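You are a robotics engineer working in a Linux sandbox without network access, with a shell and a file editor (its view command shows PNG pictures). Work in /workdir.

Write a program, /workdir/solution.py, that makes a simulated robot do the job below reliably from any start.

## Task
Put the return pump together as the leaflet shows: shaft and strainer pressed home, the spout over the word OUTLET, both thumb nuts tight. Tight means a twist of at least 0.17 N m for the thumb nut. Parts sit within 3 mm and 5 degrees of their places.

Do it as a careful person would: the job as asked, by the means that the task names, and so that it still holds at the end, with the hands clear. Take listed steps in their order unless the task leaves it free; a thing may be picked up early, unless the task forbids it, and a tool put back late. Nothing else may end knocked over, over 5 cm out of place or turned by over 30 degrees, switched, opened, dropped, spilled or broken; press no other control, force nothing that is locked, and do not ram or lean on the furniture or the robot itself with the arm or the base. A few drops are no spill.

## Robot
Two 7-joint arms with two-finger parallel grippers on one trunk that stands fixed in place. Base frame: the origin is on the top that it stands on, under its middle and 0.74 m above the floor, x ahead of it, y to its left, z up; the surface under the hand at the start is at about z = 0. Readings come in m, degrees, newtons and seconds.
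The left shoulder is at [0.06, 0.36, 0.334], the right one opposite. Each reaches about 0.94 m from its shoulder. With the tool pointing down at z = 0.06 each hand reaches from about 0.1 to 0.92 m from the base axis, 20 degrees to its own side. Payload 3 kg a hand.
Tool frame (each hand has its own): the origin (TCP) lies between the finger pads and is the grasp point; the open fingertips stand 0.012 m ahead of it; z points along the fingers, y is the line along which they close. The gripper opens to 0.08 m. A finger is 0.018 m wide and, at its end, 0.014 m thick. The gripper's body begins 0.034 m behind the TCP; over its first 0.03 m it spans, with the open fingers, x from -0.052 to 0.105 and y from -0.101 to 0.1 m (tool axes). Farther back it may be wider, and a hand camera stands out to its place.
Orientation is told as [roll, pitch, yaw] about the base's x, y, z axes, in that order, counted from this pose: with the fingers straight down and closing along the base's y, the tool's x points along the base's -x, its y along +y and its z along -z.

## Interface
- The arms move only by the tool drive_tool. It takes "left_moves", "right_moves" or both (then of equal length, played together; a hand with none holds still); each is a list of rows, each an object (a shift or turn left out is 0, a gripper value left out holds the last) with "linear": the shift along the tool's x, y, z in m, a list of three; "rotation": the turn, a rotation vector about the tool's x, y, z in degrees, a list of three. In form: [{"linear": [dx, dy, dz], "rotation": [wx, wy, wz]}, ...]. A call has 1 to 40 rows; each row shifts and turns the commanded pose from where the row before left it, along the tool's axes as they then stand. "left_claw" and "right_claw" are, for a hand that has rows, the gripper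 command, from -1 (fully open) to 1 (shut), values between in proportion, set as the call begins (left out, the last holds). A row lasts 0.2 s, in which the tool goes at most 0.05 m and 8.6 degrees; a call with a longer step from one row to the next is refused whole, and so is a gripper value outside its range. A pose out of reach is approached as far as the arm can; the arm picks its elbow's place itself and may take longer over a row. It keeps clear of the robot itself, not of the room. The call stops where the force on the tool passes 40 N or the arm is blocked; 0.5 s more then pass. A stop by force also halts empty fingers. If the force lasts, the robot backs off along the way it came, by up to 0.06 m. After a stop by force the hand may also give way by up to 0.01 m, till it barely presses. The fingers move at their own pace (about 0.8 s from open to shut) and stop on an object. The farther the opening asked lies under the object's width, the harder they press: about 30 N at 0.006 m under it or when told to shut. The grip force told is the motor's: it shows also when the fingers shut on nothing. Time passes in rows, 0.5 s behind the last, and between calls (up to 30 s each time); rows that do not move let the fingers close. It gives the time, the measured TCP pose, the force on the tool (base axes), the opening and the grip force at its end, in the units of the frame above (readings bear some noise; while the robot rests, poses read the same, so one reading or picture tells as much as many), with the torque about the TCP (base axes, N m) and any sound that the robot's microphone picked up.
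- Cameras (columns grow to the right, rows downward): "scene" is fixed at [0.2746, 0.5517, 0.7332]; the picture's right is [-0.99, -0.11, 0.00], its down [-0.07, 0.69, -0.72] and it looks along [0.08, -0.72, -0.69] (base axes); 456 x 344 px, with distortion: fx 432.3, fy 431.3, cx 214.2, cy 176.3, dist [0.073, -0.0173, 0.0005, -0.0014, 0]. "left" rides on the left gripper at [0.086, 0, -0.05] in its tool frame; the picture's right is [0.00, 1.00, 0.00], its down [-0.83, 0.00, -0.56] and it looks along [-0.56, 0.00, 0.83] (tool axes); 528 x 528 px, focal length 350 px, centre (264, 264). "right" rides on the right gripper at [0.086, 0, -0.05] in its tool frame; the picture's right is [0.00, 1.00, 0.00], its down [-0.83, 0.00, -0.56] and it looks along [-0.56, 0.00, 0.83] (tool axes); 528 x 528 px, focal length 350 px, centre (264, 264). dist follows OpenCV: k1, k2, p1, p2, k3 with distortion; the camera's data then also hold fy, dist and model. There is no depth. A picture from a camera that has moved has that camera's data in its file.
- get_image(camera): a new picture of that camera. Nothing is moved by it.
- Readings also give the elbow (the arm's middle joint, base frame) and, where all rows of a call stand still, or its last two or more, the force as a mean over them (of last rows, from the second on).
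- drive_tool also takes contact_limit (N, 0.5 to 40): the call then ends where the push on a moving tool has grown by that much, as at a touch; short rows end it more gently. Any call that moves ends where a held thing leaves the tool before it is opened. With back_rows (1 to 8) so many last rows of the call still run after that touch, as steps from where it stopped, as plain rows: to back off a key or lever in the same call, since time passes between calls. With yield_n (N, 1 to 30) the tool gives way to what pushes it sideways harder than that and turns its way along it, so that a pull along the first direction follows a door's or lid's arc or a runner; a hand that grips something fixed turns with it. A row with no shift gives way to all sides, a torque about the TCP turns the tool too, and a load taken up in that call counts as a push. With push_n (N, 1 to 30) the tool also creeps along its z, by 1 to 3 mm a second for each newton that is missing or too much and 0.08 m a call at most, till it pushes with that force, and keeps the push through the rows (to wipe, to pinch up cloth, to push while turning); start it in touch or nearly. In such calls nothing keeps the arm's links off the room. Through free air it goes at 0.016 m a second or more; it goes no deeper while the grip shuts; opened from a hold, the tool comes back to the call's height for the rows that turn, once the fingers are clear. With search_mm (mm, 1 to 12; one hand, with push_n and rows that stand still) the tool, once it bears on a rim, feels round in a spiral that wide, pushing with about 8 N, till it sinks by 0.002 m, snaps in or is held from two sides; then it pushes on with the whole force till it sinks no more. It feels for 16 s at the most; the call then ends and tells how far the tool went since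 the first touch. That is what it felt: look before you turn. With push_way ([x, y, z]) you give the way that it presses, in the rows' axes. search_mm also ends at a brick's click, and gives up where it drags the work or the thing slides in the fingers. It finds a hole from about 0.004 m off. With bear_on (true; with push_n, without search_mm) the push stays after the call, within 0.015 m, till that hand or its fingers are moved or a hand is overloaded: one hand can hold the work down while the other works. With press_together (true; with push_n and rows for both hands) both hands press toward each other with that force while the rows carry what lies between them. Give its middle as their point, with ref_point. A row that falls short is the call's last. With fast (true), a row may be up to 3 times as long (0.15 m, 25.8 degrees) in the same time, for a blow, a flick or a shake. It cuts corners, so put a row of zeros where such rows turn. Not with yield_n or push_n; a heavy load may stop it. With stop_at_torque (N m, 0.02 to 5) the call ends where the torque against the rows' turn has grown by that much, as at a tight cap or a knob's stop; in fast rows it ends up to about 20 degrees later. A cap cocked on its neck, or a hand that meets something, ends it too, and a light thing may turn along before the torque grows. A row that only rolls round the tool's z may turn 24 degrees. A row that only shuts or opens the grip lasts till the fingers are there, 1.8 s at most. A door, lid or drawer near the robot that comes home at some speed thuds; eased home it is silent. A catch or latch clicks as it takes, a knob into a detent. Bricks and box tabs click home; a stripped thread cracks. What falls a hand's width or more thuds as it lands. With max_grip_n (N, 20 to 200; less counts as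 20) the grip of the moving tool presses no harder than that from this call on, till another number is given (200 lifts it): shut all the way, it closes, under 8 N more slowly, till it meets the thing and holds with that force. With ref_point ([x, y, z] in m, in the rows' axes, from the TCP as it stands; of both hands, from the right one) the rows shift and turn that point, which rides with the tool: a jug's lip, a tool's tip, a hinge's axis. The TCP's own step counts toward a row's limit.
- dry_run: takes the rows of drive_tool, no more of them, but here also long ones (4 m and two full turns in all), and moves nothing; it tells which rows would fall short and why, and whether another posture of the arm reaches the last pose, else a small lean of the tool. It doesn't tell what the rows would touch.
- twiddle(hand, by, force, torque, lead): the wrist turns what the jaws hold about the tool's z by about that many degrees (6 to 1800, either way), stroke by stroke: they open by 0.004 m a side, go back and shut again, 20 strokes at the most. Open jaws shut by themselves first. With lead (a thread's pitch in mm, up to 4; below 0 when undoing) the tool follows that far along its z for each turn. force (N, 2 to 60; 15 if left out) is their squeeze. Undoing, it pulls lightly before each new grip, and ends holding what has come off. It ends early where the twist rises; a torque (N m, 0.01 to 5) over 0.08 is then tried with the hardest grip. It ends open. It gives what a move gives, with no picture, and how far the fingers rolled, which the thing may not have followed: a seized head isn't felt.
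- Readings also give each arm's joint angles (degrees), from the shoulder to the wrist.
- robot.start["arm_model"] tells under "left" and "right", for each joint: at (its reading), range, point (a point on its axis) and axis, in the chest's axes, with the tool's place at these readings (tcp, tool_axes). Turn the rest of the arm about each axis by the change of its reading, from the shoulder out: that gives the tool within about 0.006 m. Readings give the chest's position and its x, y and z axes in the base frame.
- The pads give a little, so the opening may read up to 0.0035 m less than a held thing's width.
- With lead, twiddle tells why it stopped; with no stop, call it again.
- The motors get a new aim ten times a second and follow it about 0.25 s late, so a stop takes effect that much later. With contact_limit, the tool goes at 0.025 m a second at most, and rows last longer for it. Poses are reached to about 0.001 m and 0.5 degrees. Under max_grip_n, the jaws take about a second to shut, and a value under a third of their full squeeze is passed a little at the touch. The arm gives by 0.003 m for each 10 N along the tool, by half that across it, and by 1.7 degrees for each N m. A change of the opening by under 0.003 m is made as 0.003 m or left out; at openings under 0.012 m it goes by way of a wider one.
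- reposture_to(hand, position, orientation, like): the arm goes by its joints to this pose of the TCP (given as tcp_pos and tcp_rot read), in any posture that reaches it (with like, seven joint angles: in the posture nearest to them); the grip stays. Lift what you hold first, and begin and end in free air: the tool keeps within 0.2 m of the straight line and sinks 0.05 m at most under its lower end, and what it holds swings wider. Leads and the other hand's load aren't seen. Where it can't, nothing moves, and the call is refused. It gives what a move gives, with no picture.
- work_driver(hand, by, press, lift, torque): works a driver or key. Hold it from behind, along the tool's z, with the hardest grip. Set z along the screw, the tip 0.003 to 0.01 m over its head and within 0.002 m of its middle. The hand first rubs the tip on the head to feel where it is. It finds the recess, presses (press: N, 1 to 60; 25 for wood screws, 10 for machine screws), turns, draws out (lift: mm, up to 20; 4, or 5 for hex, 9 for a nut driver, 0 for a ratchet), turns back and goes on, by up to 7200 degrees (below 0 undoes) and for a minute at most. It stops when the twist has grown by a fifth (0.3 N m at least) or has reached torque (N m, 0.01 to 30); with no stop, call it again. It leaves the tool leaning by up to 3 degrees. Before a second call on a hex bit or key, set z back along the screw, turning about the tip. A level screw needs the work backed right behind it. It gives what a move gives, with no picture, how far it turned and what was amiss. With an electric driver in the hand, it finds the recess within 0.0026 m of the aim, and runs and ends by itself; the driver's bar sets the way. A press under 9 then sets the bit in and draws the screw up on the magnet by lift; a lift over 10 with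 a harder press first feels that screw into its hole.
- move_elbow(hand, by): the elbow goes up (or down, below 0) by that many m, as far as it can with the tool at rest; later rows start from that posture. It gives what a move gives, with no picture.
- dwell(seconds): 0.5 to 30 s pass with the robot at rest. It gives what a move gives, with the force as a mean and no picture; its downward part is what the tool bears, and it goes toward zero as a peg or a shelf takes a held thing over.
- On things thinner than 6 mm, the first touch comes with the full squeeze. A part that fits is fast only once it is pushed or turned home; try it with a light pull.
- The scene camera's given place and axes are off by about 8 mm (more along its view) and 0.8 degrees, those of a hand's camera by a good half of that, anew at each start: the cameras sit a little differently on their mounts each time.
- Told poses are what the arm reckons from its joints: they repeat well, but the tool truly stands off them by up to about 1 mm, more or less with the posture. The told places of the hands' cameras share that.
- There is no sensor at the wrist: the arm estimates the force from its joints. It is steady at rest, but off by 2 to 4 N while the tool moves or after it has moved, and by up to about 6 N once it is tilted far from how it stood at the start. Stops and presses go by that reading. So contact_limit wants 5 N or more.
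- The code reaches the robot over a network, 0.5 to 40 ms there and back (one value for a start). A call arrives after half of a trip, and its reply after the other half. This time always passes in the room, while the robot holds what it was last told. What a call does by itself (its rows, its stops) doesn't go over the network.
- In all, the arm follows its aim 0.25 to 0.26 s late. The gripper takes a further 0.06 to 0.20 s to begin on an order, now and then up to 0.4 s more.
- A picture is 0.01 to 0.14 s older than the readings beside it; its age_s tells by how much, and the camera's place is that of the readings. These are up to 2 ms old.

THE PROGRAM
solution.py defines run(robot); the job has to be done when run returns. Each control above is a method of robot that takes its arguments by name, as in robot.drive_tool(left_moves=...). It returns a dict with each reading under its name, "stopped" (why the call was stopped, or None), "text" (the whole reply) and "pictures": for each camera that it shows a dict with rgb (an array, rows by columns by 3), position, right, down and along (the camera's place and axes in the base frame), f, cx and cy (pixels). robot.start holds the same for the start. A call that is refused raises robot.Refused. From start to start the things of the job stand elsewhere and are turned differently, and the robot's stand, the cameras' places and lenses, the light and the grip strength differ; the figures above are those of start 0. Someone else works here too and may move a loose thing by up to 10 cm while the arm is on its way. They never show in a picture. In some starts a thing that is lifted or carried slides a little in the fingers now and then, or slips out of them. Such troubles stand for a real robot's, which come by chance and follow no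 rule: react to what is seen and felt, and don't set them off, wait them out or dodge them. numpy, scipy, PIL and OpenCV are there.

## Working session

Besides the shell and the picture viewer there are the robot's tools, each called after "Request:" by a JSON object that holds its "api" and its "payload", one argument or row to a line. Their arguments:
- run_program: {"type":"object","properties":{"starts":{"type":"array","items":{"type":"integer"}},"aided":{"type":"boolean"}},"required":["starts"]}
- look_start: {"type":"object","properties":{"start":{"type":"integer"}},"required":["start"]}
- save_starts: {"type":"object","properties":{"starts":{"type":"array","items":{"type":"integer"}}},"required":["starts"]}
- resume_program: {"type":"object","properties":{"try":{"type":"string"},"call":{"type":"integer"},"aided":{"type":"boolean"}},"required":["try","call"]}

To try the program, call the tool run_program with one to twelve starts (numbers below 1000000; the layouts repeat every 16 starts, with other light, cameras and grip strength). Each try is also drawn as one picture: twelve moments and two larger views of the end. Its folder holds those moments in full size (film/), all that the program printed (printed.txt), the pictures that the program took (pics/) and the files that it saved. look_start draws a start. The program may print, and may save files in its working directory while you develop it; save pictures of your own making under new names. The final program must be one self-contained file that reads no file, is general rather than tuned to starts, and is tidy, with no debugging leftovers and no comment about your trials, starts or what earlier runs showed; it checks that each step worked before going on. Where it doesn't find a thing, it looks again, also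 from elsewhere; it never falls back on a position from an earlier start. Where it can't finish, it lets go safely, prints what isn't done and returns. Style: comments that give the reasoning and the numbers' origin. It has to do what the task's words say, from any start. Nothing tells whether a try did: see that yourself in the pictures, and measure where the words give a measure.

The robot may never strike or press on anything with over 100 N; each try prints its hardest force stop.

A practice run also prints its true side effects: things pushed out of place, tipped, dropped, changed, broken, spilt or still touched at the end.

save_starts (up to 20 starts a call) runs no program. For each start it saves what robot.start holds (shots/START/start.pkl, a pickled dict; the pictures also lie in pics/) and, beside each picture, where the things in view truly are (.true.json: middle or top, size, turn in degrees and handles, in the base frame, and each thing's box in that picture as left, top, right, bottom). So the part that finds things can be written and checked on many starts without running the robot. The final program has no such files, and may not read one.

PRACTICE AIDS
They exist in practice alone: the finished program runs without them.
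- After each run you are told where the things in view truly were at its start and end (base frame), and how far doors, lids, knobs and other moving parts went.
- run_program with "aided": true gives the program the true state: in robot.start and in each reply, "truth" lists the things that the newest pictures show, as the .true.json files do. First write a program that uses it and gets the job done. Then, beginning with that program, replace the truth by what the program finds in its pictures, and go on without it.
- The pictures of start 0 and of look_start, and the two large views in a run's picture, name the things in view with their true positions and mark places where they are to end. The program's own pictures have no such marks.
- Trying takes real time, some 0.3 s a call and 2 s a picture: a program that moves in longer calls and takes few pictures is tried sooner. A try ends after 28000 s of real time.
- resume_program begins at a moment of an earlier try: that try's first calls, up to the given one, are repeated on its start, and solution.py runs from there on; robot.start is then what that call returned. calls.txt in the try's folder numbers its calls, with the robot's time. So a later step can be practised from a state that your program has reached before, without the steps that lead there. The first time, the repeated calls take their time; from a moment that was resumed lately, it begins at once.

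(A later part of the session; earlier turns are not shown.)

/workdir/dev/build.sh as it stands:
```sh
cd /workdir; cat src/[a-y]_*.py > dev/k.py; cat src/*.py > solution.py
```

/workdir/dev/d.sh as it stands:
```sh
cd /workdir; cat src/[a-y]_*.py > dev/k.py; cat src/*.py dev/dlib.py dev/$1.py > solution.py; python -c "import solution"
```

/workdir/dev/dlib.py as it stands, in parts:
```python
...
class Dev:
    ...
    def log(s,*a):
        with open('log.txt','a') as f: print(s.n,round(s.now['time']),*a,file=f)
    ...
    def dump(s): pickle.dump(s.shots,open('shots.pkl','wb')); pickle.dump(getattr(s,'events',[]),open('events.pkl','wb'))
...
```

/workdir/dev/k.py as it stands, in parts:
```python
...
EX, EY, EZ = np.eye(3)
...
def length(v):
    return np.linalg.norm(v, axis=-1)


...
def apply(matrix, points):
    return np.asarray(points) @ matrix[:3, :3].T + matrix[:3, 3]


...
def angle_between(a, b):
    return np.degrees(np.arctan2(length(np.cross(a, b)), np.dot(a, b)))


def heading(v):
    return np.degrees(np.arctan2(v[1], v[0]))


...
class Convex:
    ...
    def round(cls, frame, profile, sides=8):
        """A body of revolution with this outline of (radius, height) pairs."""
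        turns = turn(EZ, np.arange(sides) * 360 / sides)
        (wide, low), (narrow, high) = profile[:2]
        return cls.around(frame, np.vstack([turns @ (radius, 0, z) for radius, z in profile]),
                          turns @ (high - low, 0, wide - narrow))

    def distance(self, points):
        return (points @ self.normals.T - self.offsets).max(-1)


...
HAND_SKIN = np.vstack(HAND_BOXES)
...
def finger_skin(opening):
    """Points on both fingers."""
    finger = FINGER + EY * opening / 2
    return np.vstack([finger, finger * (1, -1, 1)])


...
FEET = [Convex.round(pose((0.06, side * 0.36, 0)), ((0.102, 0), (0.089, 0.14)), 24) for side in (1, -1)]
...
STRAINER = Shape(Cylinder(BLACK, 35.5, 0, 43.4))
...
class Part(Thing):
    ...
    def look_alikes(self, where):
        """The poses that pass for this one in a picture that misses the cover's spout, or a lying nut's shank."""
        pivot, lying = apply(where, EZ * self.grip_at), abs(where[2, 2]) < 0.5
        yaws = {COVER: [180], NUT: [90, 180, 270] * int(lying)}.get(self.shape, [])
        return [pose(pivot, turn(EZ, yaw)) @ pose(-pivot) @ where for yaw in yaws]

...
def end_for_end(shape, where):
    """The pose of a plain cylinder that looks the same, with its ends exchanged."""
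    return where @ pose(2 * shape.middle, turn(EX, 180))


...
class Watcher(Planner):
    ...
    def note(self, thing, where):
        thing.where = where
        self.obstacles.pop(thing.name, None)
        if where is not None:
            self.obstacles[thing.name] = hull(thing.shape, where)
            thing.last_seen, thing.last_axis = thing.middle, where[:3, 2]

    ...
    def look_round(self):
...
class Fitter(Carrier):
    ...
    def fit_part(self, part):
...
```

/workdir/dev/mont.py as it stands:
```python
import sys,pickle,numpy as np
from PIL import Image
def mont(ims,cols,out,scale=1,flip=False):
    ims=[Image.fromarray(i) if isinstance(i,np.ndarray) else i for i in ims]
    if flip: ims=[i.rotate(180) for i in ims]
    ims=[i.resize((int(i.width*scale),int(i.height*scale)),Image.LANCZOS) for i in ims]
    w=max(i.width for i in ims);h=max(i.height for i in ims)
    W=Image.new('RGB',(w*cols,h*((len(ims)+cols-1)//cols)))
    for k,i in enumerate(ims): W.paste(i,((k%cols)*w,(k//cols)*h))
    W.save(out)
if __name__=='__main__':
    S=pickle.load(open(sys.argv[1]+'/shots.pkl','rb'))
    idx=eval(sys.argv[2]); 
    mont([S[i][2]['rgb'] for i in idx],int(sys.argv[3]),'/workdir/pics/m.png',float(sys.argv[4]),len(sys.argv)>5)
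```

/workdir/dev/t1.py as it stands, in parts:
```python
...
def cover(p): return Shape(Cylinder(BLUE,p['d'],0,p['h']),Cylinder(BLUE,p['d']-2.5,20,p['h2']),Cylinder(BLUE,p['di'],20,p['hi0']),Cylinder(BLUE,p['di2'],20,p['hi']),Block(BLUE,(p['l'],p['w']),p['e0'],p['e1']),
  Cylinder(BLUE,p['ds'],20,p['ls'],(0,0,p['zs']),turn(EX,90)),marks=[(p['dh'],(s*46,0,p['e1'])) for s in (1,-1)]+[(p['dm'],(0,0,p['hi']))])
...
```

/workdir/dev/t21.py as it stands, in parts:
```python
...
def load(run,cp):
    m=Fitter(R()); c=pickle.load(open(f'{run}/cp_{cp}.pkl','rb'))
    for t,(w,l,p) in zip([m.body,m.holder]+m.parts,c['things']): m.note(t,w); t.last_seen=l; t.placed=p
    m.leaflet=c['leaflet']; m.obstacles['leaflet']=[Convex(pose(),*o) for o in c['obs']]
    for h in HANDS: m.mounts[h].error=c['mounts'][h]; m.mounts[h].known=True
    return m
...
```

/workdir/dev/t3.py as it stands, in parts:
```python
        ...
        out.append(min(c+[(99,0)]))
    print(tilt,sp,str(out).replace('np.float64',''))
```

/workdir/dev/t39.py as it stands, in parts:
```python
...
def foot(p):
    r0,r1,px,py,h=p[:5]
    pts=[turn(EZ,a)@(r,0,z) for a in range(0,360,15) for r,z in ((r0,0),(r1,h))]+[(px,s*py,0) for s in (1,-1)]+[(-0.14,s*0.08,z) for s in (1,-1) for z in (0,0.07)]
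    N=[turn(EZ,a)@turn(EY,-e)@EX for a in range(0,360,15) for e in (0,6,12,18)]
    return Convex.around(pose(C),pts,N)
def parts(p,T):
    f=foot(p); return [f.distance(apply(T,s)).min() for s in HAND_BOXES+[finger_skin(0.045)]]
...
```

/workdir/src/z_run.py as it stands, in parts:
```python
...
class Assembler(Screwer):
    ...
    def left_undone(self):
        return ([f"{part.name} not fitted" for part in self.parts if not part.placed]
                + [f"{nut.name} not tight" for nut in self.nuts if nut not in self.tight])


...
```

```bash
cd /workdir/dev; grep -l foot.pkl t*.py; cat > t86.py <<'E'
from t21 import *
import re
D=pickle.load(open('../runs/071_start4/foot.pkl','rb')); print(len(D)); print(D[0][-1][:700])
rows=[]
for h,Ts,gap,q,qo,txt in D:
    if 'body' not in txt: continue
    print(txt[:900]); break
E
python t86.py; cat $(grep -l foot.pkl t*.py | head -1)
```

```text
t61.py
822
left hand would fall short: row 2, 3, 4, 5, 6, 7, 8, 9, 10, 11, 12, 13, 14, 15, 16, 17, 18, 19, 20, 21, 22, 23, 24, 25, 26, 27, 28, 29, 30, 31, 32, 33, 34, 35, 36, 37, 38, 39 (row 2: the arm would meet the robot's body; short by 0.049 m and 0.0 degrees; no clear posture reaches the last pose from here)
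left hand would fall short: row 2, 3, 4, 5, 6, 7, 8, 9, 10, 11, 12, 13, 14, 15, 16, 17, 18, 19, 20, 21, 22, 23, 24, 25, 26, 27, 28, 29, 30, 31, 32, 33, 34, 35, 36, 37, 38, 39 (row 2: the arm would meet the robot's body; short by 0.049 m and 0.0 degrees; no clear posture reaches the last pose from here)
from util import *
import re,collections
O=pickle.load(open('../runs/071_start4/foot.pkl','rb'))
c=collections.Counter(); D=[]
for h,Ts,gap,q,qo,txt in O:
    m=re.search(r'\(row (\d+): ([^;]*);',txt)
    if not m: c['none '+txt[:30]]+=1; continue
    k=int(m.group(1)); c[(m.group(2),min(k,3))]+=1
    if 'body' in m.group(2) and k>=3: D.append((h,Ts[k-2],Ts[k-1],gap,q,txt))
print(c)
res=[]
for h,A,B,gap,q,txt in D:
    f=FEET[h=='left']; T=between(A,B,0.5)
    dh=f.distance(apply(T,HAND_SKIN)); df=f.distance(apply(T,finger_skin(gap)))+0.01
    res.append((dh.min(),df.min(),*HAND_SKIN[dh.argmin()],gap,angle_between(T[:3,2],-EZ)))
res=np.array(res); mn=res[:,:2].min(1)
print(np.percentile(mn*1000,[0,5,25,50,75,95,100]).round(1))
for key in sorted({tuple(np.round(abs(r[2:5])*(np.sign(r[2]),1,-1),2)) for r in res}):
    s=np.array([tuple(np.round(abs(r[2:5])*(np.sign(r[2]),1,-1),2))==key for r in res])
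    print(key,s.sum(),np.percentile(mn[s]*1000,[0,25,50,75,100]).round(1))
pickle.dump(D,open('footD.pkl','wb'))
print(D[0][-1][-250:])
```

```bash
cd /workdir/dev; python t61.py | sed 's/np.float64//g'; cat > t86.py <<'E'
from util import *
D=pickle.load(open('footD.pkl','rb')); out=[]
for h,A,B,gap,q,txt in D:
    c=np.array([0.06,-0.36 if h=='left' else 0.36])
    rf=length(apply(A,finger_skin(gap))[:,:2]-c).min(); f=FEET[h=='left']
    out.append((rf*1000,f.distance(apply(A,HAND_SKIN)).min()*1000,length(A[:2,3]-c)*1000,A[2,3]*1000,gap*1000,angle_between(A[:3,2],-EZ),heading(np.r_[A[:2,3]-c,0])))
out=np.array(sorted(out)); print('finger r, hand dist, tcp r, z, gap, lean, az'); print(out[:30].round())
E
python t86.py
```

```text
Counter({("the arm would meet the robot's body", 3): 580, ('the arm would meet the other arm', 1): 128, ("the arm would meet the robot's body", 1): 71, ("the arm would meet the robot's body", 2): 22, ('the arm would meet the other arm', 3): 10, ('joint 2, 7 at its end (1 is at the shoulder)', 1): 8, ('joint 2, 7 at its end (1 is at the shoulder)', 2): 2, ('joint 7 at its end (1 is at the shoulder)', 1): 1})
[-11.8  -7.6  -1.4   1.1   3.4   7.9  23.6]
((-0.05), (0.01), (-0.04)) 21 [ 0.3  2.6  4.   4.5 23.6]
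((-0.05), (0.02), (-0.05)) 2 [6.1 6.4 6.7 7.  7.3]
((-0.05), (0.02), (-0.04)) 88 [-3.3  1.5  3.   4.6 13. ]
((-0.02), (0.08), (-0.03)) 3 [ 1.7  2.3  2.9  8.1 13.3]
((-0.02), (0.1), (-0.1)) 1 [1.9 1.9 1.9 1.9 1.9]
((-0.02), (0.1), (-0.08)) 2 [3.3 3.4 3.6 3.7 3.8]
((-0.02), (0.1), (-0.03)) 152 [-9.5 -1.4  0.2  2.3 14.5]
((-0.01), (0.1), (-0.03)) 12 [-0.1  1.8  3.5  3.8  6.6]
((0.01), (0.1), (-0.03)) 11 [0.4 1.7 2.7 3.6 5.1]
((0.02), (0.1), (-0.1)) 1 [9. 9. 9. 9. 9.]
((0.02), (0.1), (-0.08)) 2 [ 6.3  7.8  9.4 10.9 12.5]
((0.02), (0.1), (-0.07)) 1 [1.1 1.1 1.1 1.1 1.1]
((0.02), (0.1), (-0.03)) 141 [-8.5 -1.3  0.4  2.2 16.5]
((0.1), (0.02), (-0.04)) 1 [1.7 1.7 1.7 1.7 1.7]
((0.11), (0.0), (-0.04)) 5 [-9.8 -6.6 -4.3 -2.9 -0.4]
((0.11), (0.02), (-0.08)) 5 [5.7 6.6 7.6 8.4 8.9]
((0.11), (0.02), (-0.06)) 2 [2.9 3.6 4.2 4.9 5.5]
((0.11), (0.02), (-0.05)) 4 [3.1 4.6 5.7 7.  9.2]
((0.11), (0.02), (-0.04)) 126 [-11.8  -6.5  -1.3   2.5   8.9]
d fall short: row 14, 15, 16, 17, 18, 19, 20, 21, 22, 23, 24, 25, 26, 27, 28, 29, 30, 31, 32, 33, 34, 35, 36, 37, 38, 39 (row 14: the arm would meet the robot's body; short by 0.003 m and 0.0 degrees; no clear posture reaches the last pose from here)
finger r, hand dist, tcp r, z, gap, lean, az
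[[ 94.  -2. 130.  13.  80.  37. -42.]
 [ 94.   1. 114.  27.   0.  45. -31.]
 [ 96.  -1. 114.  14.   0.  41.  67.]
 [ 96.   8. 114.  20.  40.  48.  88.]
 [ 97.   4. 116.  28.   0.  42.  60.]
 [ 97.   2. 112.  20.   0.  42. -14.]
 [ 97.  -3. 124.  16.  40.  39.  74.]
 [ 97.   0. 116.  12.   0.  43.  30.]
 [ 97.   2. 122.  18.  40.  33.  41.]
 [ 98.   0. 118.  26.   0.  49.  78.]
 [100.   7. 128.  24.  40.  45.  80.]
 [100.   9. 114.  35.  40.  46. -89.]
 [101.  12. 144.  19.  80.  39. -73.]
 [101.  15. 134.  25.  80.  43. -84.]
 [101.  13. 144.  17.  80.  49.  82.]
 [101.  16. 120.  34.   0.  49. -94.]
 [102.   7. 122.  39.   0.  40.  64.]
 [102.  10. 128.  33.  80.  46.  33.]
 [102.   7. 142.  39.  80.  33. -71.]
 [102.   7. 118.  31.   0.  42.  51.]
 [102.  17. 136.  27.  80.  43. -37.]
 [103.  11. 124.  34.  80.  45. -63.]
 [103.  -1. 152.  26.  80.  32. -44.]
 [103.  23. 132.  38.  40.  47.  41.]
 [103.  10. 148.  19.  80.  49.  21.]
 [103.   8. 128.  35.  40.  33. -73.]
 [103.  13. 118.  28.  40.  49.  46.]
 [103.  21. 130.  36.  40.  50.  33.]
 [103.   3. 144.  42.  80.  43. -26.]
 [103.   7. 146.  44.  80.  27.  90.]]
```

```bash
cd /workdir
cat > dev/x22.py <<'E'
class F(D):
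    blind=False
    def let_go(s,part,plan):
        super().let_go(part,plan)
        if part is s.cover and 'look_alikes' in vars(part): del part.look_alikes; s.log('SIGHT restored')
def run(robot):
    m=F(robot)
    try:
        m.look_round()
        for p in [m.cover]+m.nuts:
            if p.where is not None: A=p.look_alikes(p.where); m.note(p,A[len(A)//2])
        m.note(m.strainer,end_for_end(STRAINER,m.strainer.where))
        m.cover.look_alikes=lambda w:[]
        for p in m.parts[:5]+[m.strainer]: m.fit_part(p)
    except Exception as e: m.log(traceback.format_exc()); print('FAILED',repr(e))
    print(m.left_undone()); m.dump()
E
sh dev/d.sh x22
```

```text
(no output)
```

Request:
{"api": "run_program", "payload": {
  "starts": [231,232,233],
  "aided": true
}}

```text
start 231: the program ran to its end; ended at 862 s after 544 calls; force stops 0; side effects: none; picture: runs/087_start231/film.png
truly, at the start (base frame, m): impeller middle [0.28, 0.238, 0.033], turned 44.0 degrees; orange seal ring middle [0.373, 0.315, 0.021], turned -104.0 degrees; blue pump cover middle [0.19, -0.033, 0.021], turned -95.0 degrees; ceramic shaft middle [0.396, 0.405, 0.051], turned -104.0 degrees; thumb nut middle [0.25, -0.134, 0.013], turned 48.0 degrees; thumb nut middle [0.162, 0.083, 0.013], turned 65.0 degrees; intake strainer middle [0.28, -0.051, 0.018], turned -111.0 degrees; leaflet middle [0.518, 0.004, 0.133], turned -73.0 degrees; pump parts holder middle [0.382, 0.349, 0.014], turned -104.0 degrees
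truly, at the end (base frame, m): impeller middle [0.29, 0.081, 0.074], turned 33.0 degrees; blue pump cover middle [0.273, 0.081, 0.109], turned -90.0 degrees; thumb nut middle [0.25, -0.134, 0.013], turned 48.0 degrees; thumb nut middle [0.29, 0.126, 0.117], turned 46.0 degrees; intake strainer middle [0.289, 0.081, 0.138], turned -140.0 degrees; leaflet middle [0.518, 0.004, 0.133], turned -73.0 degrees; pump parts holder middle [0.382, 0.349, 0.014], turned -104.0 degrees
cover: it does not show on its seat
['second thumb nut not fitted', 'first thumb nut not tight', 'second thumb nut not tight']

start 232: the program ran to its end; ended at 783 s after 503 calls; force stops 0; side effects: none; picture: runs/087_start232/film.png
truly, at the start (base frame, m): impeller middle [0.072, 0.196, 0.033], turned -87.0 degrees; orange seal ring middle [0.185, 0.201, 0.021], turned -75.0 degrees; blue pump cover middle [0.341, -0.436, 0.021], turned -163.0 degrees; thumb nut middle [0.158, -0.215, 0.013], turned 54.0 degrees; thumb nut middle [0.355, -0.187, 0.013], turned 105.0 degrees; intake strainer middle [0.338, -0.129, 0.018], turned -6.0 degrees; leaflet middle [0.553, -0.038, 0.133], turned -70.0 degrees
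truly, at the end (base frame, m): blue pump cover middle [0.275, -0.021, 0.109], turned -90.0 degrees; thumb nut middle [0.29, 0.026, 0.117], turned 74.0 degrees; thumb nut middle [0.364, -0.184, 0.011], turned 47.0 degrees; intake strainer middle [0.291, -0.021, 0.138], turned -52.0 degrees; leaflet middle [0.553, -0.038, 0.133], turned -70.0 degrees; pump parts holder middle [0.176, 0.235, 0.014], turned -75.0 degrees
['second thumb nut not fitted', 'first thumb nut not tight', 'second thumb nut not tight']

start 233: the program ran to its end; ended at 832 s after 537 calls; force stops 0; side effects: none; picture: runs/087_start233/film.png
truly, at the start (base frame, m): impeller middle [0.118, -0.134, 0.033], turned 90.0 degrees; orange seal ring middle [0.166, 0.077, 0.021], turned -77.0 degrees; blue pump cover middle [0.287, -0.634, 0.021], turned -84.0 degrees; ceramic shaft middle [0.144, 0.168, 0.051], turned -77.0 degrees; thumb nut middle [0.423, -0.126, 0.013], turned -90.0 degrees; thumb nut middle [0.24, -0.372, 0.013], turned -4.0 degrees; intake strainer middle [0.372, -0.494, 0.018], turned 12.0 degrees; leaflet middle [0.653, -0.169, 0.133], turned -100.0 degrees
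truly, at the end (base frame, m): orange seal ring middle [0.289, -0.22, 0.086], turned -60.0 degrees; blue pump cover middle [0.275, -0.22, 0.109], turned -90.0 degrees; thumb nut middle [0.423, -0.126, 0.013], turned -90.0 degrees; thumb nut middle [0.29, -0.174, 0.117], turned 45.0 degrees; intake strainer middle [0.291, -0.22, 0.138], turned 30.0 degrees; leaflet middle [0.653, -0.169, 0.133], turned -100.0 degrees; pump parts holder middle [0.157, 0.111, 0.014], turned -76.0 degrees
cover: it does not show on its seat
['second thumb nut not fitted', 'first thumb nut not tight', 'second thumb nut not tight']
```

```bash
cd /workdir; cp keep/clean6.py solution.py; for s in 231 232 233; do grep -E "cover|SIGHT|nut|strainer" runs/087_start$s/log.txt | cut -c1-175; echo; done
```

```text
91 125   spot cover est [189.6 -33.2  21.3] tilt 0.0 | true-est [ 0.4  0.2 -0.3] tilt 0 z [0.0, 0.042]
91 125   spot strainer est [279.2 -51.1  17.6] tilt 90.4 | true-est [0.8 0.1 0.4] tilt 90 z [-0.005, 0.042]
91 125   spot first thumb nut est [161.   82.4  10.9] tilt 84.9 | true-est [1.  0.6 2.1] tilt 90 z [0.0, 0.025]
91 125   spot second thumb nut est [ 249.7 -134.2   12.5] tilt 90.3 | true-est [0.3 0.2 0.5] tilt 90 z [0.0, 0.025]
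240 376 PLAN cover [221.6 -35.9  21.3] (np.float64(1.5), 'left', 'tilt', 15, 'camera up', 'w', 29, '', '', array([289.7,  79.6,  88.2]))
252 401   refit cover 0.79 est [221.7 -35.8  21.4] tilt 0.0 | true-est [-31.7   2.8  -0.4] tilt 0 z [0.0, 0.042] shot 31
252 401   refit first thumb nut 0.77 est [161.  84.  11.] tilt 84.9 | true-est [ 1. -1.  2.] tilt 90 z [0.0, 0.025] shot 31
252 401   refit second thumb nut 0.76 est [ 249.8 -134.3   12.5] tilt 90.3 | true-est [0.2 0.3 0.5] tilt 90 z [0.0, 0.025] shot 31
256 404   refit cover 0.76 est [221.6 -35.9  21.6] tilt 0.0 | true-est [-31.6   2.9  -0.6] tilt 0 z [0.0, 0.042] shot 32
284 442 SIGHT restored
285 442   onpump cover 1 0.8 [0.1 0.6 0.1] est [306.5  79.5 109.1] tilt 0.2 | true-est [ 0.5  0.5 -0.1] tilt 0 z [0.088, 0.13] shot 34
294 459   onpump cover 2 0.79 [ 0.5  0.9 -0.1] est [306.6  79.2 109. ] tilt 0.2 | true-est [ 0.4  0.8 -0. ] tilt 0 z [0.088, 0.13] shot 35
297 462   onpump cover 3 0.81 [0.2 0.9 0.1] est [306.6  79.4 109.2] tilt 0.1 | true-est [ 0.4  0.6 -0.2] tilt 0 z [0.088, 0.13] shot 36
297 462 TROUBLE cover it does not show on its seat ['confirm']
300 465   onpump cover 1 0.86 [-0.1  0.9  0.3] est [306.6  79.6 109.4] tilt 0.3 | true-est [ 0.4  0.4 -0.4] tilt 0 z [0.088, 0.13] shot 37
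307 472   onpump cover 2 0.85 [-0.   0.6 -0.3] est [306.4  79.6 108.8] tilt 0.1 | true-est [0.6 0.4 0.2] tilt 0 z [0.088, 0.13] shot 39
307 472 PLAN cover [305.8  79.6 108.8] (np.float64(1.3), 'right', 'tilt', 15, 'camera up', 'w', 29, '', '', array([289.7,  79.6,  88.2]))
311 479   refit cover 0.87 est [306.5  79.5 109.1] tilt 0.0 | true-est [ 0.5  0.5 -0.1] tilt 0 z [0.088, 0.13] shot 40
311 479   refit first thumb nut 0.59 est [160.6  82.4  10.9] tilt 84.9 | true-est [1.4 0.6 2.1] tilt 90 z [0.0, 0.025] shot 40
311 479   refit strainer 0.9 est [279.4 -50.7  17.6] tilt 90.4 | true-est [ 0.6 -0.3  0.4] tilt 90 z [-0.005, 0.042] shot 40
315 481   refit cover 0.88 est [306.5  79.6 109.4] tilt 0.0 | true-est [ 0.5  0.4 -0.4] tilt 0 z [0.088, 0.13] shot 41
351 534   onpump cover 1 0.92 [-0.9 -0.   0.6] est [273.6  80.3 109.6] tilt 0.4 | true-est [ 0.4  0.7 -0.6] tilt 0 z [0.088, 0.13] shot 44
351 534 PLAN first thumb nut [151.4  60.8  10.9] (np.float64(9.4), 'right', 'tilt', 85, 'camera up', 'w', 40, '', 'relay', array([ 350. , -234. ,   12.4]))
354 557   refit first thumb nut 0.47 est [162.   82.6  10.8] tilt 77.0 | true-est [0.  0.4 2.2] tilt 90 z [0.0, 0.025] shot 45
354 557   spot first thumb nut est [161.4  82.8  12.5] tilt 90.0 | true-est [0.6 0.2 0.5] tilt 90 z [0.0, 0.025]
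354 557 PLAN first thumb nut [161.4  82.8  12.5] (np.float64(7.9), 'right', 'tilt', 96, 'camera up', 'w', 60, '', 'relay', array([ 374. , -210. ,   12.4]))
360 587   refit first thumb nut 0.94 est [161.5  82.9  12.5] tilt 90.0 | true-est [0.5 0.1 0.5] tilt 90 z [0.0, 0.025] shot 46
364 590   refit first thumb nut 0.9 est [161.6  82.9  12.6] tilt 90.0 | true-est [0.4 0.1 0.4] tilt 90 z [0.0, 0.025] shot 47
384 621   refit first thumb nut 0.01 est [ 341.8 -196.    12.4] tilt 90.0 | true-est [ 23.2 -21.   -1.4] tilt 77 z [-0.008, 0.029] shot 48
384 621   spot first thumb nut est [ 364.7 -217.5   10.8] tilt 77.0 | true-est [0.3 0.5 0.2] tilt 77 z [-0.008, 0.029]
384 621 PLAN first thumb nut [ 364.7 -217.5   10.8] (np.float64(3.2), 'left', 'tilt', 60, 'camera down', 'w', 25, '', '', array([289.8, 125.6,  99.2]))
395 644   refit first thumb nut 0.89 est [ 364.9 -216.8   10.9] tilt 77.0 | true-est [ 0.1 -0.2  0.1] tilt 77 z [-0.008, 0.029] shot 49
395 644   refit second thumb nut 0.63 est [ 249.8 -134.6   12.5] tilt 90.3 | true-est [0.2 0.6 0.5] tilt 90 z [0.0, 0.025] shot 49
399 647   refit first thumb nut 0.9 est [ 365.1 -216.7   11. ] tilt 77.0 | true-est [-0.1 -0.3  0. ] tilt 77 z [-0.008, 0.029] shot 50
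436 695   onpump first thumb nut 1 0.79 [-0.2  0.5  0.4] est [290.1 125.4 117.8] tilt 1.3 | true-est [-0.1  0.6 -0.8] tilt 0 z [0.099, 0.135] shot 52
436 695 PLAN strainer [279.2 -51.1  17.6] (np.float64(4.7), 'left', 'tilt', 65, 'camera up', 'w', 40, '', 'relay', array([ 365.3, -104.7,   17.8]))
442 707   refit strainer 0.98 est [279.9 -51.1  17.6] tilt 90.4 | true-est [0.1 0.1 0.4] tilt 90 z [-0.005, 0.042] shot 53
442 707 PLAN strainer [279.9 -51.1  17.6] (np.float64(5.2), 'left', 'tilt', 90, 'camera up', 'w', 52, '', 'relay', array([ 365.3, -104.7,   17.8]))
445 714   refit strainer 0.94 est [279.9 -50.9  17.6] tilt 90.4 | true-est [ 0.1 -0.1  0.4] tilt 90 z [-0.005, 0.042] shot 54
445 714   refit second thumb nut 0.8 est [ 250.  -134.2   12.5] tilt 90.3 | true-est [0.  0.2 0.5] tilt 90 z [0.0, 0.025] shot 54
449 716   refit strainer 0.92 est [280.1 -51.1  17.6] tilt 90.4 | true-est [-0.1  0.1  0.4] tilt 90 z [-0.005, 0.042] shot 55
467 742   refit strainer 0.36 est [ 351.3 -122.5   17.8] tilt 90.0 | true-est [-1.3  1.5  0.2] tilt 90 z [-0.003, 0.039] shot 56
467 742   spot strainer est [ 350.6 -121.    17.7] tilt 90.0 | true-est [-0.6  0.   0.3] tilt 90 z [-0.003, 0.039]
467 742 PLAN strainer [ 350.6 -121.    17.7] (np.float64(2.5), 'left', 'tilt', 60, 'camera down', 'w', 36, '', '', array([289.7,  79.6, 116.2]))
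472 749   refit strainer 0.89 est [ 349.5 -121.3   17.7] tilt 90.0 | true-est [0.5 0.3 0.3] tilt 90 z [-0.003, 0.039] shot 57
472 749   refit second thumb nut 0.71 est [ 249.8 -134.5   12.5] tilt 90.3 | true-est [0.2 0.5 0.5] tilt 90 z [0.0, 0.025] shot 57
476 752   refit strainer 0.89 est [ 349.4 -121.2   17.9] tilt 90.0 | true-est [0.6 0.2 0.1] tilt 90 z [-0.003, 0.039] shot 58
520 812   onpump strainer 1 0.9 [-0.4 -0.4 -0.4] est [289.5  79.9 139.6] tilt 0.4 | true-est [-0.5  1.1 -0.6] tilt 0 z [0.117, 0.161] shot 60
544 862   onpump strainer 1 0.89 [-0.6 -0.1 -0.6] est [289.4  80.2 137.4] tilt 0.6 | true-est [-0.4  0.8  0.6] tilt 0 z [0.116, 0.16] shot 62

89 124   spot cover est [ 341.1 -436.8   21.2] tilt 0.0 | true-est [-0.1  0.8 -0.2] tilt 0 z [0.0, 0.042]
89 124   spot strainer est [ 337.4 -130.    18. ] tilt 90.1 | true-est [ 0.6  1.  -0. ] tilt 90 z [0.0, 0.036]
89 124   spot first thumb nut est [ 157.6 -215.2   12.4] tilt 89.4 | true-est [0.4 0.2 0.6] tilt 90 z [0.0, 0.025]
89 124   spot second thumb nut est [ 354.4 -187.8   12.4] tilt 92.3 | true-est [0.6 0.8 0.6] tilt 90 z [0.0, 0.025]
246 381 PLAN cover [ 350.3 -467.5   21.2] (np.float64(2.3), 'left', 'tilt', 30, 'camera down', 'w', 29, '', '', array([289.7, -20.5,  88.7]))
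258 411   refit cover 0.79 est [ 350.  -466.9   20.6] tilt 0.0 | true-est [-9.  30.9  0.4] tilt 0 z [0.0, 0.042] shot 31
262 414   refit cover 0.05 est [ 351.7 -467.6   20.6] tilt 0.0 | true-est [27.3 13.6  0.4] tilt 0 z [0.0, 0.042] shot 32
262 414   spot cover est [ 377.5 -480.6   19.9] tilt 0.0 | true-est [ 1.5 26.6  1.1] tilt 0 z [0.0, 0.042]
264 415 PLAN cover [ 377.5 -480.6   19.9] (np.float64(2.5), 'right', 'tilt', 45, 'camera up', 'w', 29, '', '', array([289.7, -20.5,  88.7]))
274 439   refit cover 0.07 est [ 378.3 -480.3   19.9] tilt 0.0 | true-est [53.7  1.3  1.1] tilt 0 z [0.0, 0.042] shot 33
274 439   spot cover est [ 432.4 -479.9   21.1] tilt 0.0 | true-est [-0.4  0.9 -0.1] tilt 0 z [0.0, 0.042]
274 439 PLAN cover [ 432.4 -479.9   21.1] (np.float64(0.8), 'right', 'tilt', 0, 'camera down', 'w', 29, '', '', array([289.7, -20.5,  88.7]))
277 443   refit cover 0.93 est [ 432.1 -480.    21.4] tilt 0.0 | true-est [-0.1  1.  -0.4] tilt 0 z [0.0, 0.042] shot 34
281 445   refit cover 0.93 est [ 431.7 -480.1   21.8] tilt 0.0 | true-est [ 0.3  1.1 -0.8] tilt 0 z [0.0, 0.042] shot 35
313 489 SIGHT restored
314 489   onpump cover 1 0.88 [0.2 0.2 0.7] est [273.8 -20.6 110.3] tilt 0.3 | true-est [ 0.2  0.6 -1.3] tilt 0 z [0.088, 0.13] shot 37
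314 489 PLAN first thumb nut [ 143.6 -234.4   12.4] (np.float64(5.9), 'right', 'tilt', 45, 'camera down', 'w', 25, '', '', array([289.8,  25.5,  99.7]))
317 493   refit first thumb nut 0.93 est [ 157.8 -215.4   12.4] tilt 89.4 | true-est [0.2 0.4 0.6] tilt 90 z [0.0, 0.025] shot 38
317 493 PLAN first thumb nut [ 157.8 -215.4   12.4] (np.float64(2.5), 'left', 'tilt', 105, 'camera down', 'w', 25, '', 'relay', array([ 356. , -330. ,   12.4]))
328 539   refit first thumb nut 0.88 est [ 157.8 -214.9   12.4] tilt 89.4 | true-est [ 0.2 -0.1  0.6] tilt 90 z [0.0, 0.025] shot 39
332 541   refit first thumb nut 0.76 est [ 158.3 -214.4   12.3] tilt 89.4 | true-est [-0.3 -0.6  0.7] tilt 90 z [0.0, 0.025] shot 40
357 577   refit first thumb nut 0.73 est [ 374.6 -333.6   12.6] tilt 90.0 | true-est [ 1.4  0.6 -0.6] tilt 90 z [-0.003, 0.027] shot 41
357 577 PLAN first thumb nut [ 374.6 -333.6   12.6] (np.float64(3.1), 'right', 'tilt', 60, 'camera down', 'w', 25, '', '', array([289.8,  25.5,  99.7]))
367 597   refit first thumb nut 0.94 est [ 376.  -334.    12.6] tilt 90.0 | true-est [ 0.   1.  -0.6] tilt 90 z [-0.003, 0.027] shot 42
367 597   refit second thumb nut 0.54 est [ 354.9 -187.5   10.8] tilt 77.0 | true-est [0.1 0.5 2.2] tilt 90 z [0.0, 0.025] shot 42
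371 600   refit first thumb nut 0.87 est [ 376.3 -333.9   12.7] tilt 90.0 | true-est [-0.3  0.9 -0.7] tilt 90 z [-0.003, 0.027] shot 43
414 656   onpump first thumb nut 1 0.82 [-0.5  0.3 -0. ] est [290.   26.  117.8] tilt 0.2 | true-est [ 0.   0.  -0.8] tilt 0 z [0.099, 0.135] shot 45
414 656 PLAN strainer [ 337.4 -130.    18. ] (np.float64(3.8), 'left', 'tilt', 90, 'camera down', 'w', 36, '', 'relay', array([ 290. , -351.7,   17.8]))
424 682   refit strainer 0.79 est [ 337.4 -129.    18. ] tilt 90.1 | true-est [0.6 0.  0. ] tilt 90 z [0.0, 0.036] shot 46
424 682 PLAN strainer [ 337.4 -129.    18. ] (np.float64(2.3), 'left', 'tilt', 90, 'camera down', 'w', 36, '', 'relay', array([ 208.3, -240. ,   17.8]))
426 685   refit strainer 0.79 est [ 337.4 -129.    17.9] tilt 90.1 | true-est [ 0.6 -0.   0.1] tilt 90 z [0.0, 0.036] shot 47
426 685   refit second thumb nut 0.69 est [ 353.6 -186.5   12.4] tilt 92.3 | true-est [ 1.4 -0.5  0.6] tilt 90 z [0.0, 0.025] shot 47
430 687   refit strainer 0.68 est [ 337.3 -129.1   17.9] tilt 90.1 | true-est [0.7 0.1 0.1] tilt 90 z [0.0, 0.036] shot 48
450 716   refit strainer 0.86 est [ 230.3 -242.6   17.6] tilt 90.0 | true-est [0.7 0.6 0.4] tilt 90 z [-0.002, 0.038] shot 49
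450 716 PLAN strainer [ 230.3 -242.6   17.6] (np.float64(3.6), 'left', 'tilt', 60, 'camera down', 'w', 36, '', '', array([289.7, -20.5, 116.7]))
453 720   refit strainer 0.93 est [ 230.2 -242.4   17.5] tilt 90.0 | true-est [0.8 0.4 0.5] tilt 90 z [-0.002, 0.038] shot 50
453 720   refit second thumb nut 0.25 est [ 357.3 -186.5   12.4] tilt 92.3 | true-est [ 6.7  2.5 -1.4] tilt 78 z [-0.01, 0.032] shot 50
453 720   spot second thumb nut False
457 724   refit strainer 0.94 est [ 230.5 -242.4   17.5] tilt 90.0 | true-est [0.5 0.4 0.5] tilt 90 z [-0.002, 0.038] shot 51
503 783   onpump strainer 1 0.89 [0.8 0.4 0.3] est [290.2 -21.3 138.7] tilt 0.3 | true-est [ 0.8  0.3 -0.7] tilt 0 z [0.116, 0.16] shot 53

91 130   spot cover est [ 288.2 -634.6   20.7] tilt 0.0 | true-est [-1.2  0.6  0.3] tilt 0 z [0.0, 0.042]
91 130   spot strainer est [ 372.2 -495.3   17.6] tilt 89.8 | true-est [-0.2  1.3  0.4] tilt 90 z [0.0, 0.036]
91 130   spot first thumb nut est [ 240.3 -373.4   10.9] tilt 86.6 | true-est [-0.3  1.4  2.1] tilt 90 z [0.0, 0.025]
91 130   spot second thumb nut est [ 423.  -126.7   12.1] tilt 89.3 | true-est [0.  0.7 0.9] tilt 90 z [0.0, 0.025]
246 405 PLAN cover [ 320.  -630.8   20.7] (np.float64(2.1), 'right', 'tilt', 30, 'camera up', 'w', 29, '', '', array([ 290.7, -221. ,   88. ]))
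250 412   refit cover 0.7 est [ 320.6 -630.9   20.8] tilt 0.0 | true-est [-33.6  -3.1   0.2] tilt 0 z [0.0, 0.042] shot 31
254 415   refit cover 0.71 est [ 320.5 -630.7   21. ] tilt 0.0 | true-est [-33.5  -3.3   0. ] tilt 0 z [0.0, 0.042] shot 32
283 455 SIGHT restored
284 455   onpump cover 1 0.87 [0.4 0.5 1.8] est [ 307.1 -221.2  110.7] tilt 0.3 | true-est [-0.1  1.2 -1.7] tilt 0 z [0.088, 0.13] shot 34
294 476   onpump cover 2 0.74 [-0.5  0.  -1. ] est [ 306.9 -220.3  107.7] tilt 0.5 | true-est [0.1 0.3 1.3] tilt 0 z [0.088, 0.13] shot 35
297 479   onpump cover 3 0.78 [-0.2  1.1 -0.8] est [ 308.  -220.7  107.9] tilt 0.5 | true-est [-1.   0.7  1.1] tilt 0 z [0.088, 0.13] shot 36
297 479 TROUBLE cover it does not show on its seat ['confirm']
300 482   onpump cover 1 0.88 [-0.3  0.  -0.1] est [ 306.8 -220.6  108.7] tilt 0.1 | true-est [0.2 0.6 0.3] tilt 0 z [0.088, 0.13] shot 37
307 489   onpump cover 2 0.88 [-0.3  0.7  0. ] est [ 307.4 -220.6  108.9] tilt 0.1 | true-est [-0.4  0.6  0.1] tilt 0 z [0.088, 0.13] shot 39
307 489 PLAN cover [ 306.7 -220.9  108.8] (np.float64(1.4), 'left', 'tilt', 15, 'camera up', 'w', 29, '', '', array([ 290.7, -221. ,   88. ]))
311 495   refit cover 0.92 est [ 306.3 -220.9  109. ] tilt 0.0 | true-est [ 0.7  0.9 -0. ] tilt 0 z [0.088, 0.13] shot 40
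311 495   refit first thumb nut 0.83 est [ 238.8 -373.    10.9] tilt 86.6 | true-est [1.2 1.  2.1] tilt 90 z [0.0, 0.025] shot 40
315 498   refit cover 0.89 est [ 306.2 -220.7  109.2] tilt 0.0 | true-est [ 0.8  0.7 -0.2] tilt 0 z [0.088, 0.13] shot 41
343 535   onpump cover 1 0.93 [-0.4  0.5  0.2] est [ 275.1 -220.5  109. ] tilt 0.0 | true-est [-0.1  0.5 -0. ] tilt 0 z [0.088, 0.13] shot 43
343 535 PLAN first thumb nut [ 216.6 -371.8   10.9] (np.float64(7.6), 'left', 'tilt', 63, 'camera down', 'w', 27, '', 'relay', array([303. , -47. ,  12.4]))
349 562   refit first thumb nut 0.78 est [ 238.  -372.7   10.8] tilt 86.6 | true-est [2.  0.7 2.2] tilt 90 z [0.0, 0.025] shot 44
349 562 PLAN first thumb nut [ 238.  -372.7   10.8] (np.float64(8.4), 'left', 'tilt', 87, 'camera up', 'w', 26, '', 'relay', array([337. , -47. ,  12.4]))
352 584   refit first thumb nut 0.87 est [ 238.2 -372.4   10.8] tilt 86.6 | true-est [1.8 0.4 2.2] tilt 90 z [0.0, 0.025] shot 45
356 586   refit first thumb nut 0.79 est [ 237.9 -372.2   10.7] tilt 86.6 | true-est [2.1 0.2 2.3] tilt 90 z [0.0, 0.025] shot 46
379 621   refit first thumb nut 0.14 est [322.1 -36.7  10.8] tilt 77.0 | true-est [ 4.9 -3.3  0.2] tilt 77 z [-0.008, 0.029] shot 47
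379 621   spot first thumb nut est [327.5 -41.4  10.9] tilt 77.0 | true-est [-0.5  1.4  0.1] tilt 77 z [-0.008, 0.029]
379 621 PLAN first thumb nut [327.5 -41.4  10.9] (np.float64(2.3), 'right', 'tilt', 45, 'camera down', 'w', 25, '', '', array([ 290.6, -175. ,   99. ]))
388 640   refit first thumb nut 0.95 est [328.4 -41.1  10.9] tilt 77.0 | true-est [-1.4  1.1  0.1] tilt 77 z [-0.008, 0.029] shot 48
388 640   refit second thumb nut 0.61 est [ 425.2 -125.    10.8] tilt 77.0 | true-est [-2.2 -1.   2.2] tilt 90 z [0.0, 0.025] shot 48
392 644   refit first thumb nut 0.87 est [328.2 -40.9  11. ] tilt 77.0 | true-est [-1.2  0.9  0. ] tilt 77 z [-0.008, 0.029] shot 49
482 762   onpump first thumb nut 1 0.72 [-1.1  0.1  0.4] est [ 290.7 -173.8  117.5] tilt 0.1 | true-est [-0.7 -0.2 -0.5] tilt 0 z [0.099, 0.135] shot 54
482 762 PLAN strainer [ 372.2 -495.3   17.6] (np.float64(5.8), 'right', 'tilt', 60, 'camera down', 'w', 36, '', '', array([ 290.7, -221. ,  116. ]))
488 771   refit strainer 0.95 est [ 372.6 -495.    17.6] tilt 89.8 | true-est [-0.6  1.   0.4] tilt 90 z [0.0, 0.036] shot 55
488 771 PLAN strainer [ 372.6 -495.    17.6] (np.float64(2.7), 'right', 'tilt', 60, 'camera down', 'w', 36, '', '', array([ 290.7, -221. ,  116. ]))
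494 779   refit strainer 0.97 est [ 372.4 -494.8   17.7] tilt 89.8 | true-est [-0.4  0.8  0.3] tilt 90 z [0.0, 0.036] shot 56
498 781   refit strainer 0.96 est [ 372.6 -494.8   18. ] tilt 89.8 | true-est [-0.6  0.8  0. ] tilt 90 z [0.0, 0.036] shot 57
537 832   onpump strainer 1 0.84 [-0.7  1.8  0.5] est [ 292.4 -220.3  138.2] tilt 0.2 | true-est [-1.4  0.3 -0.2] tilt 0 z [0.116, 0.16] shot 59
```

```bash
cd /workdir; sh dev/build.sh; awk 'length>120' solution.py; python -c "import solution"; cp solution.py keep/clean7.py; cp -r src keep/src_088
```

```text
(no output)
```

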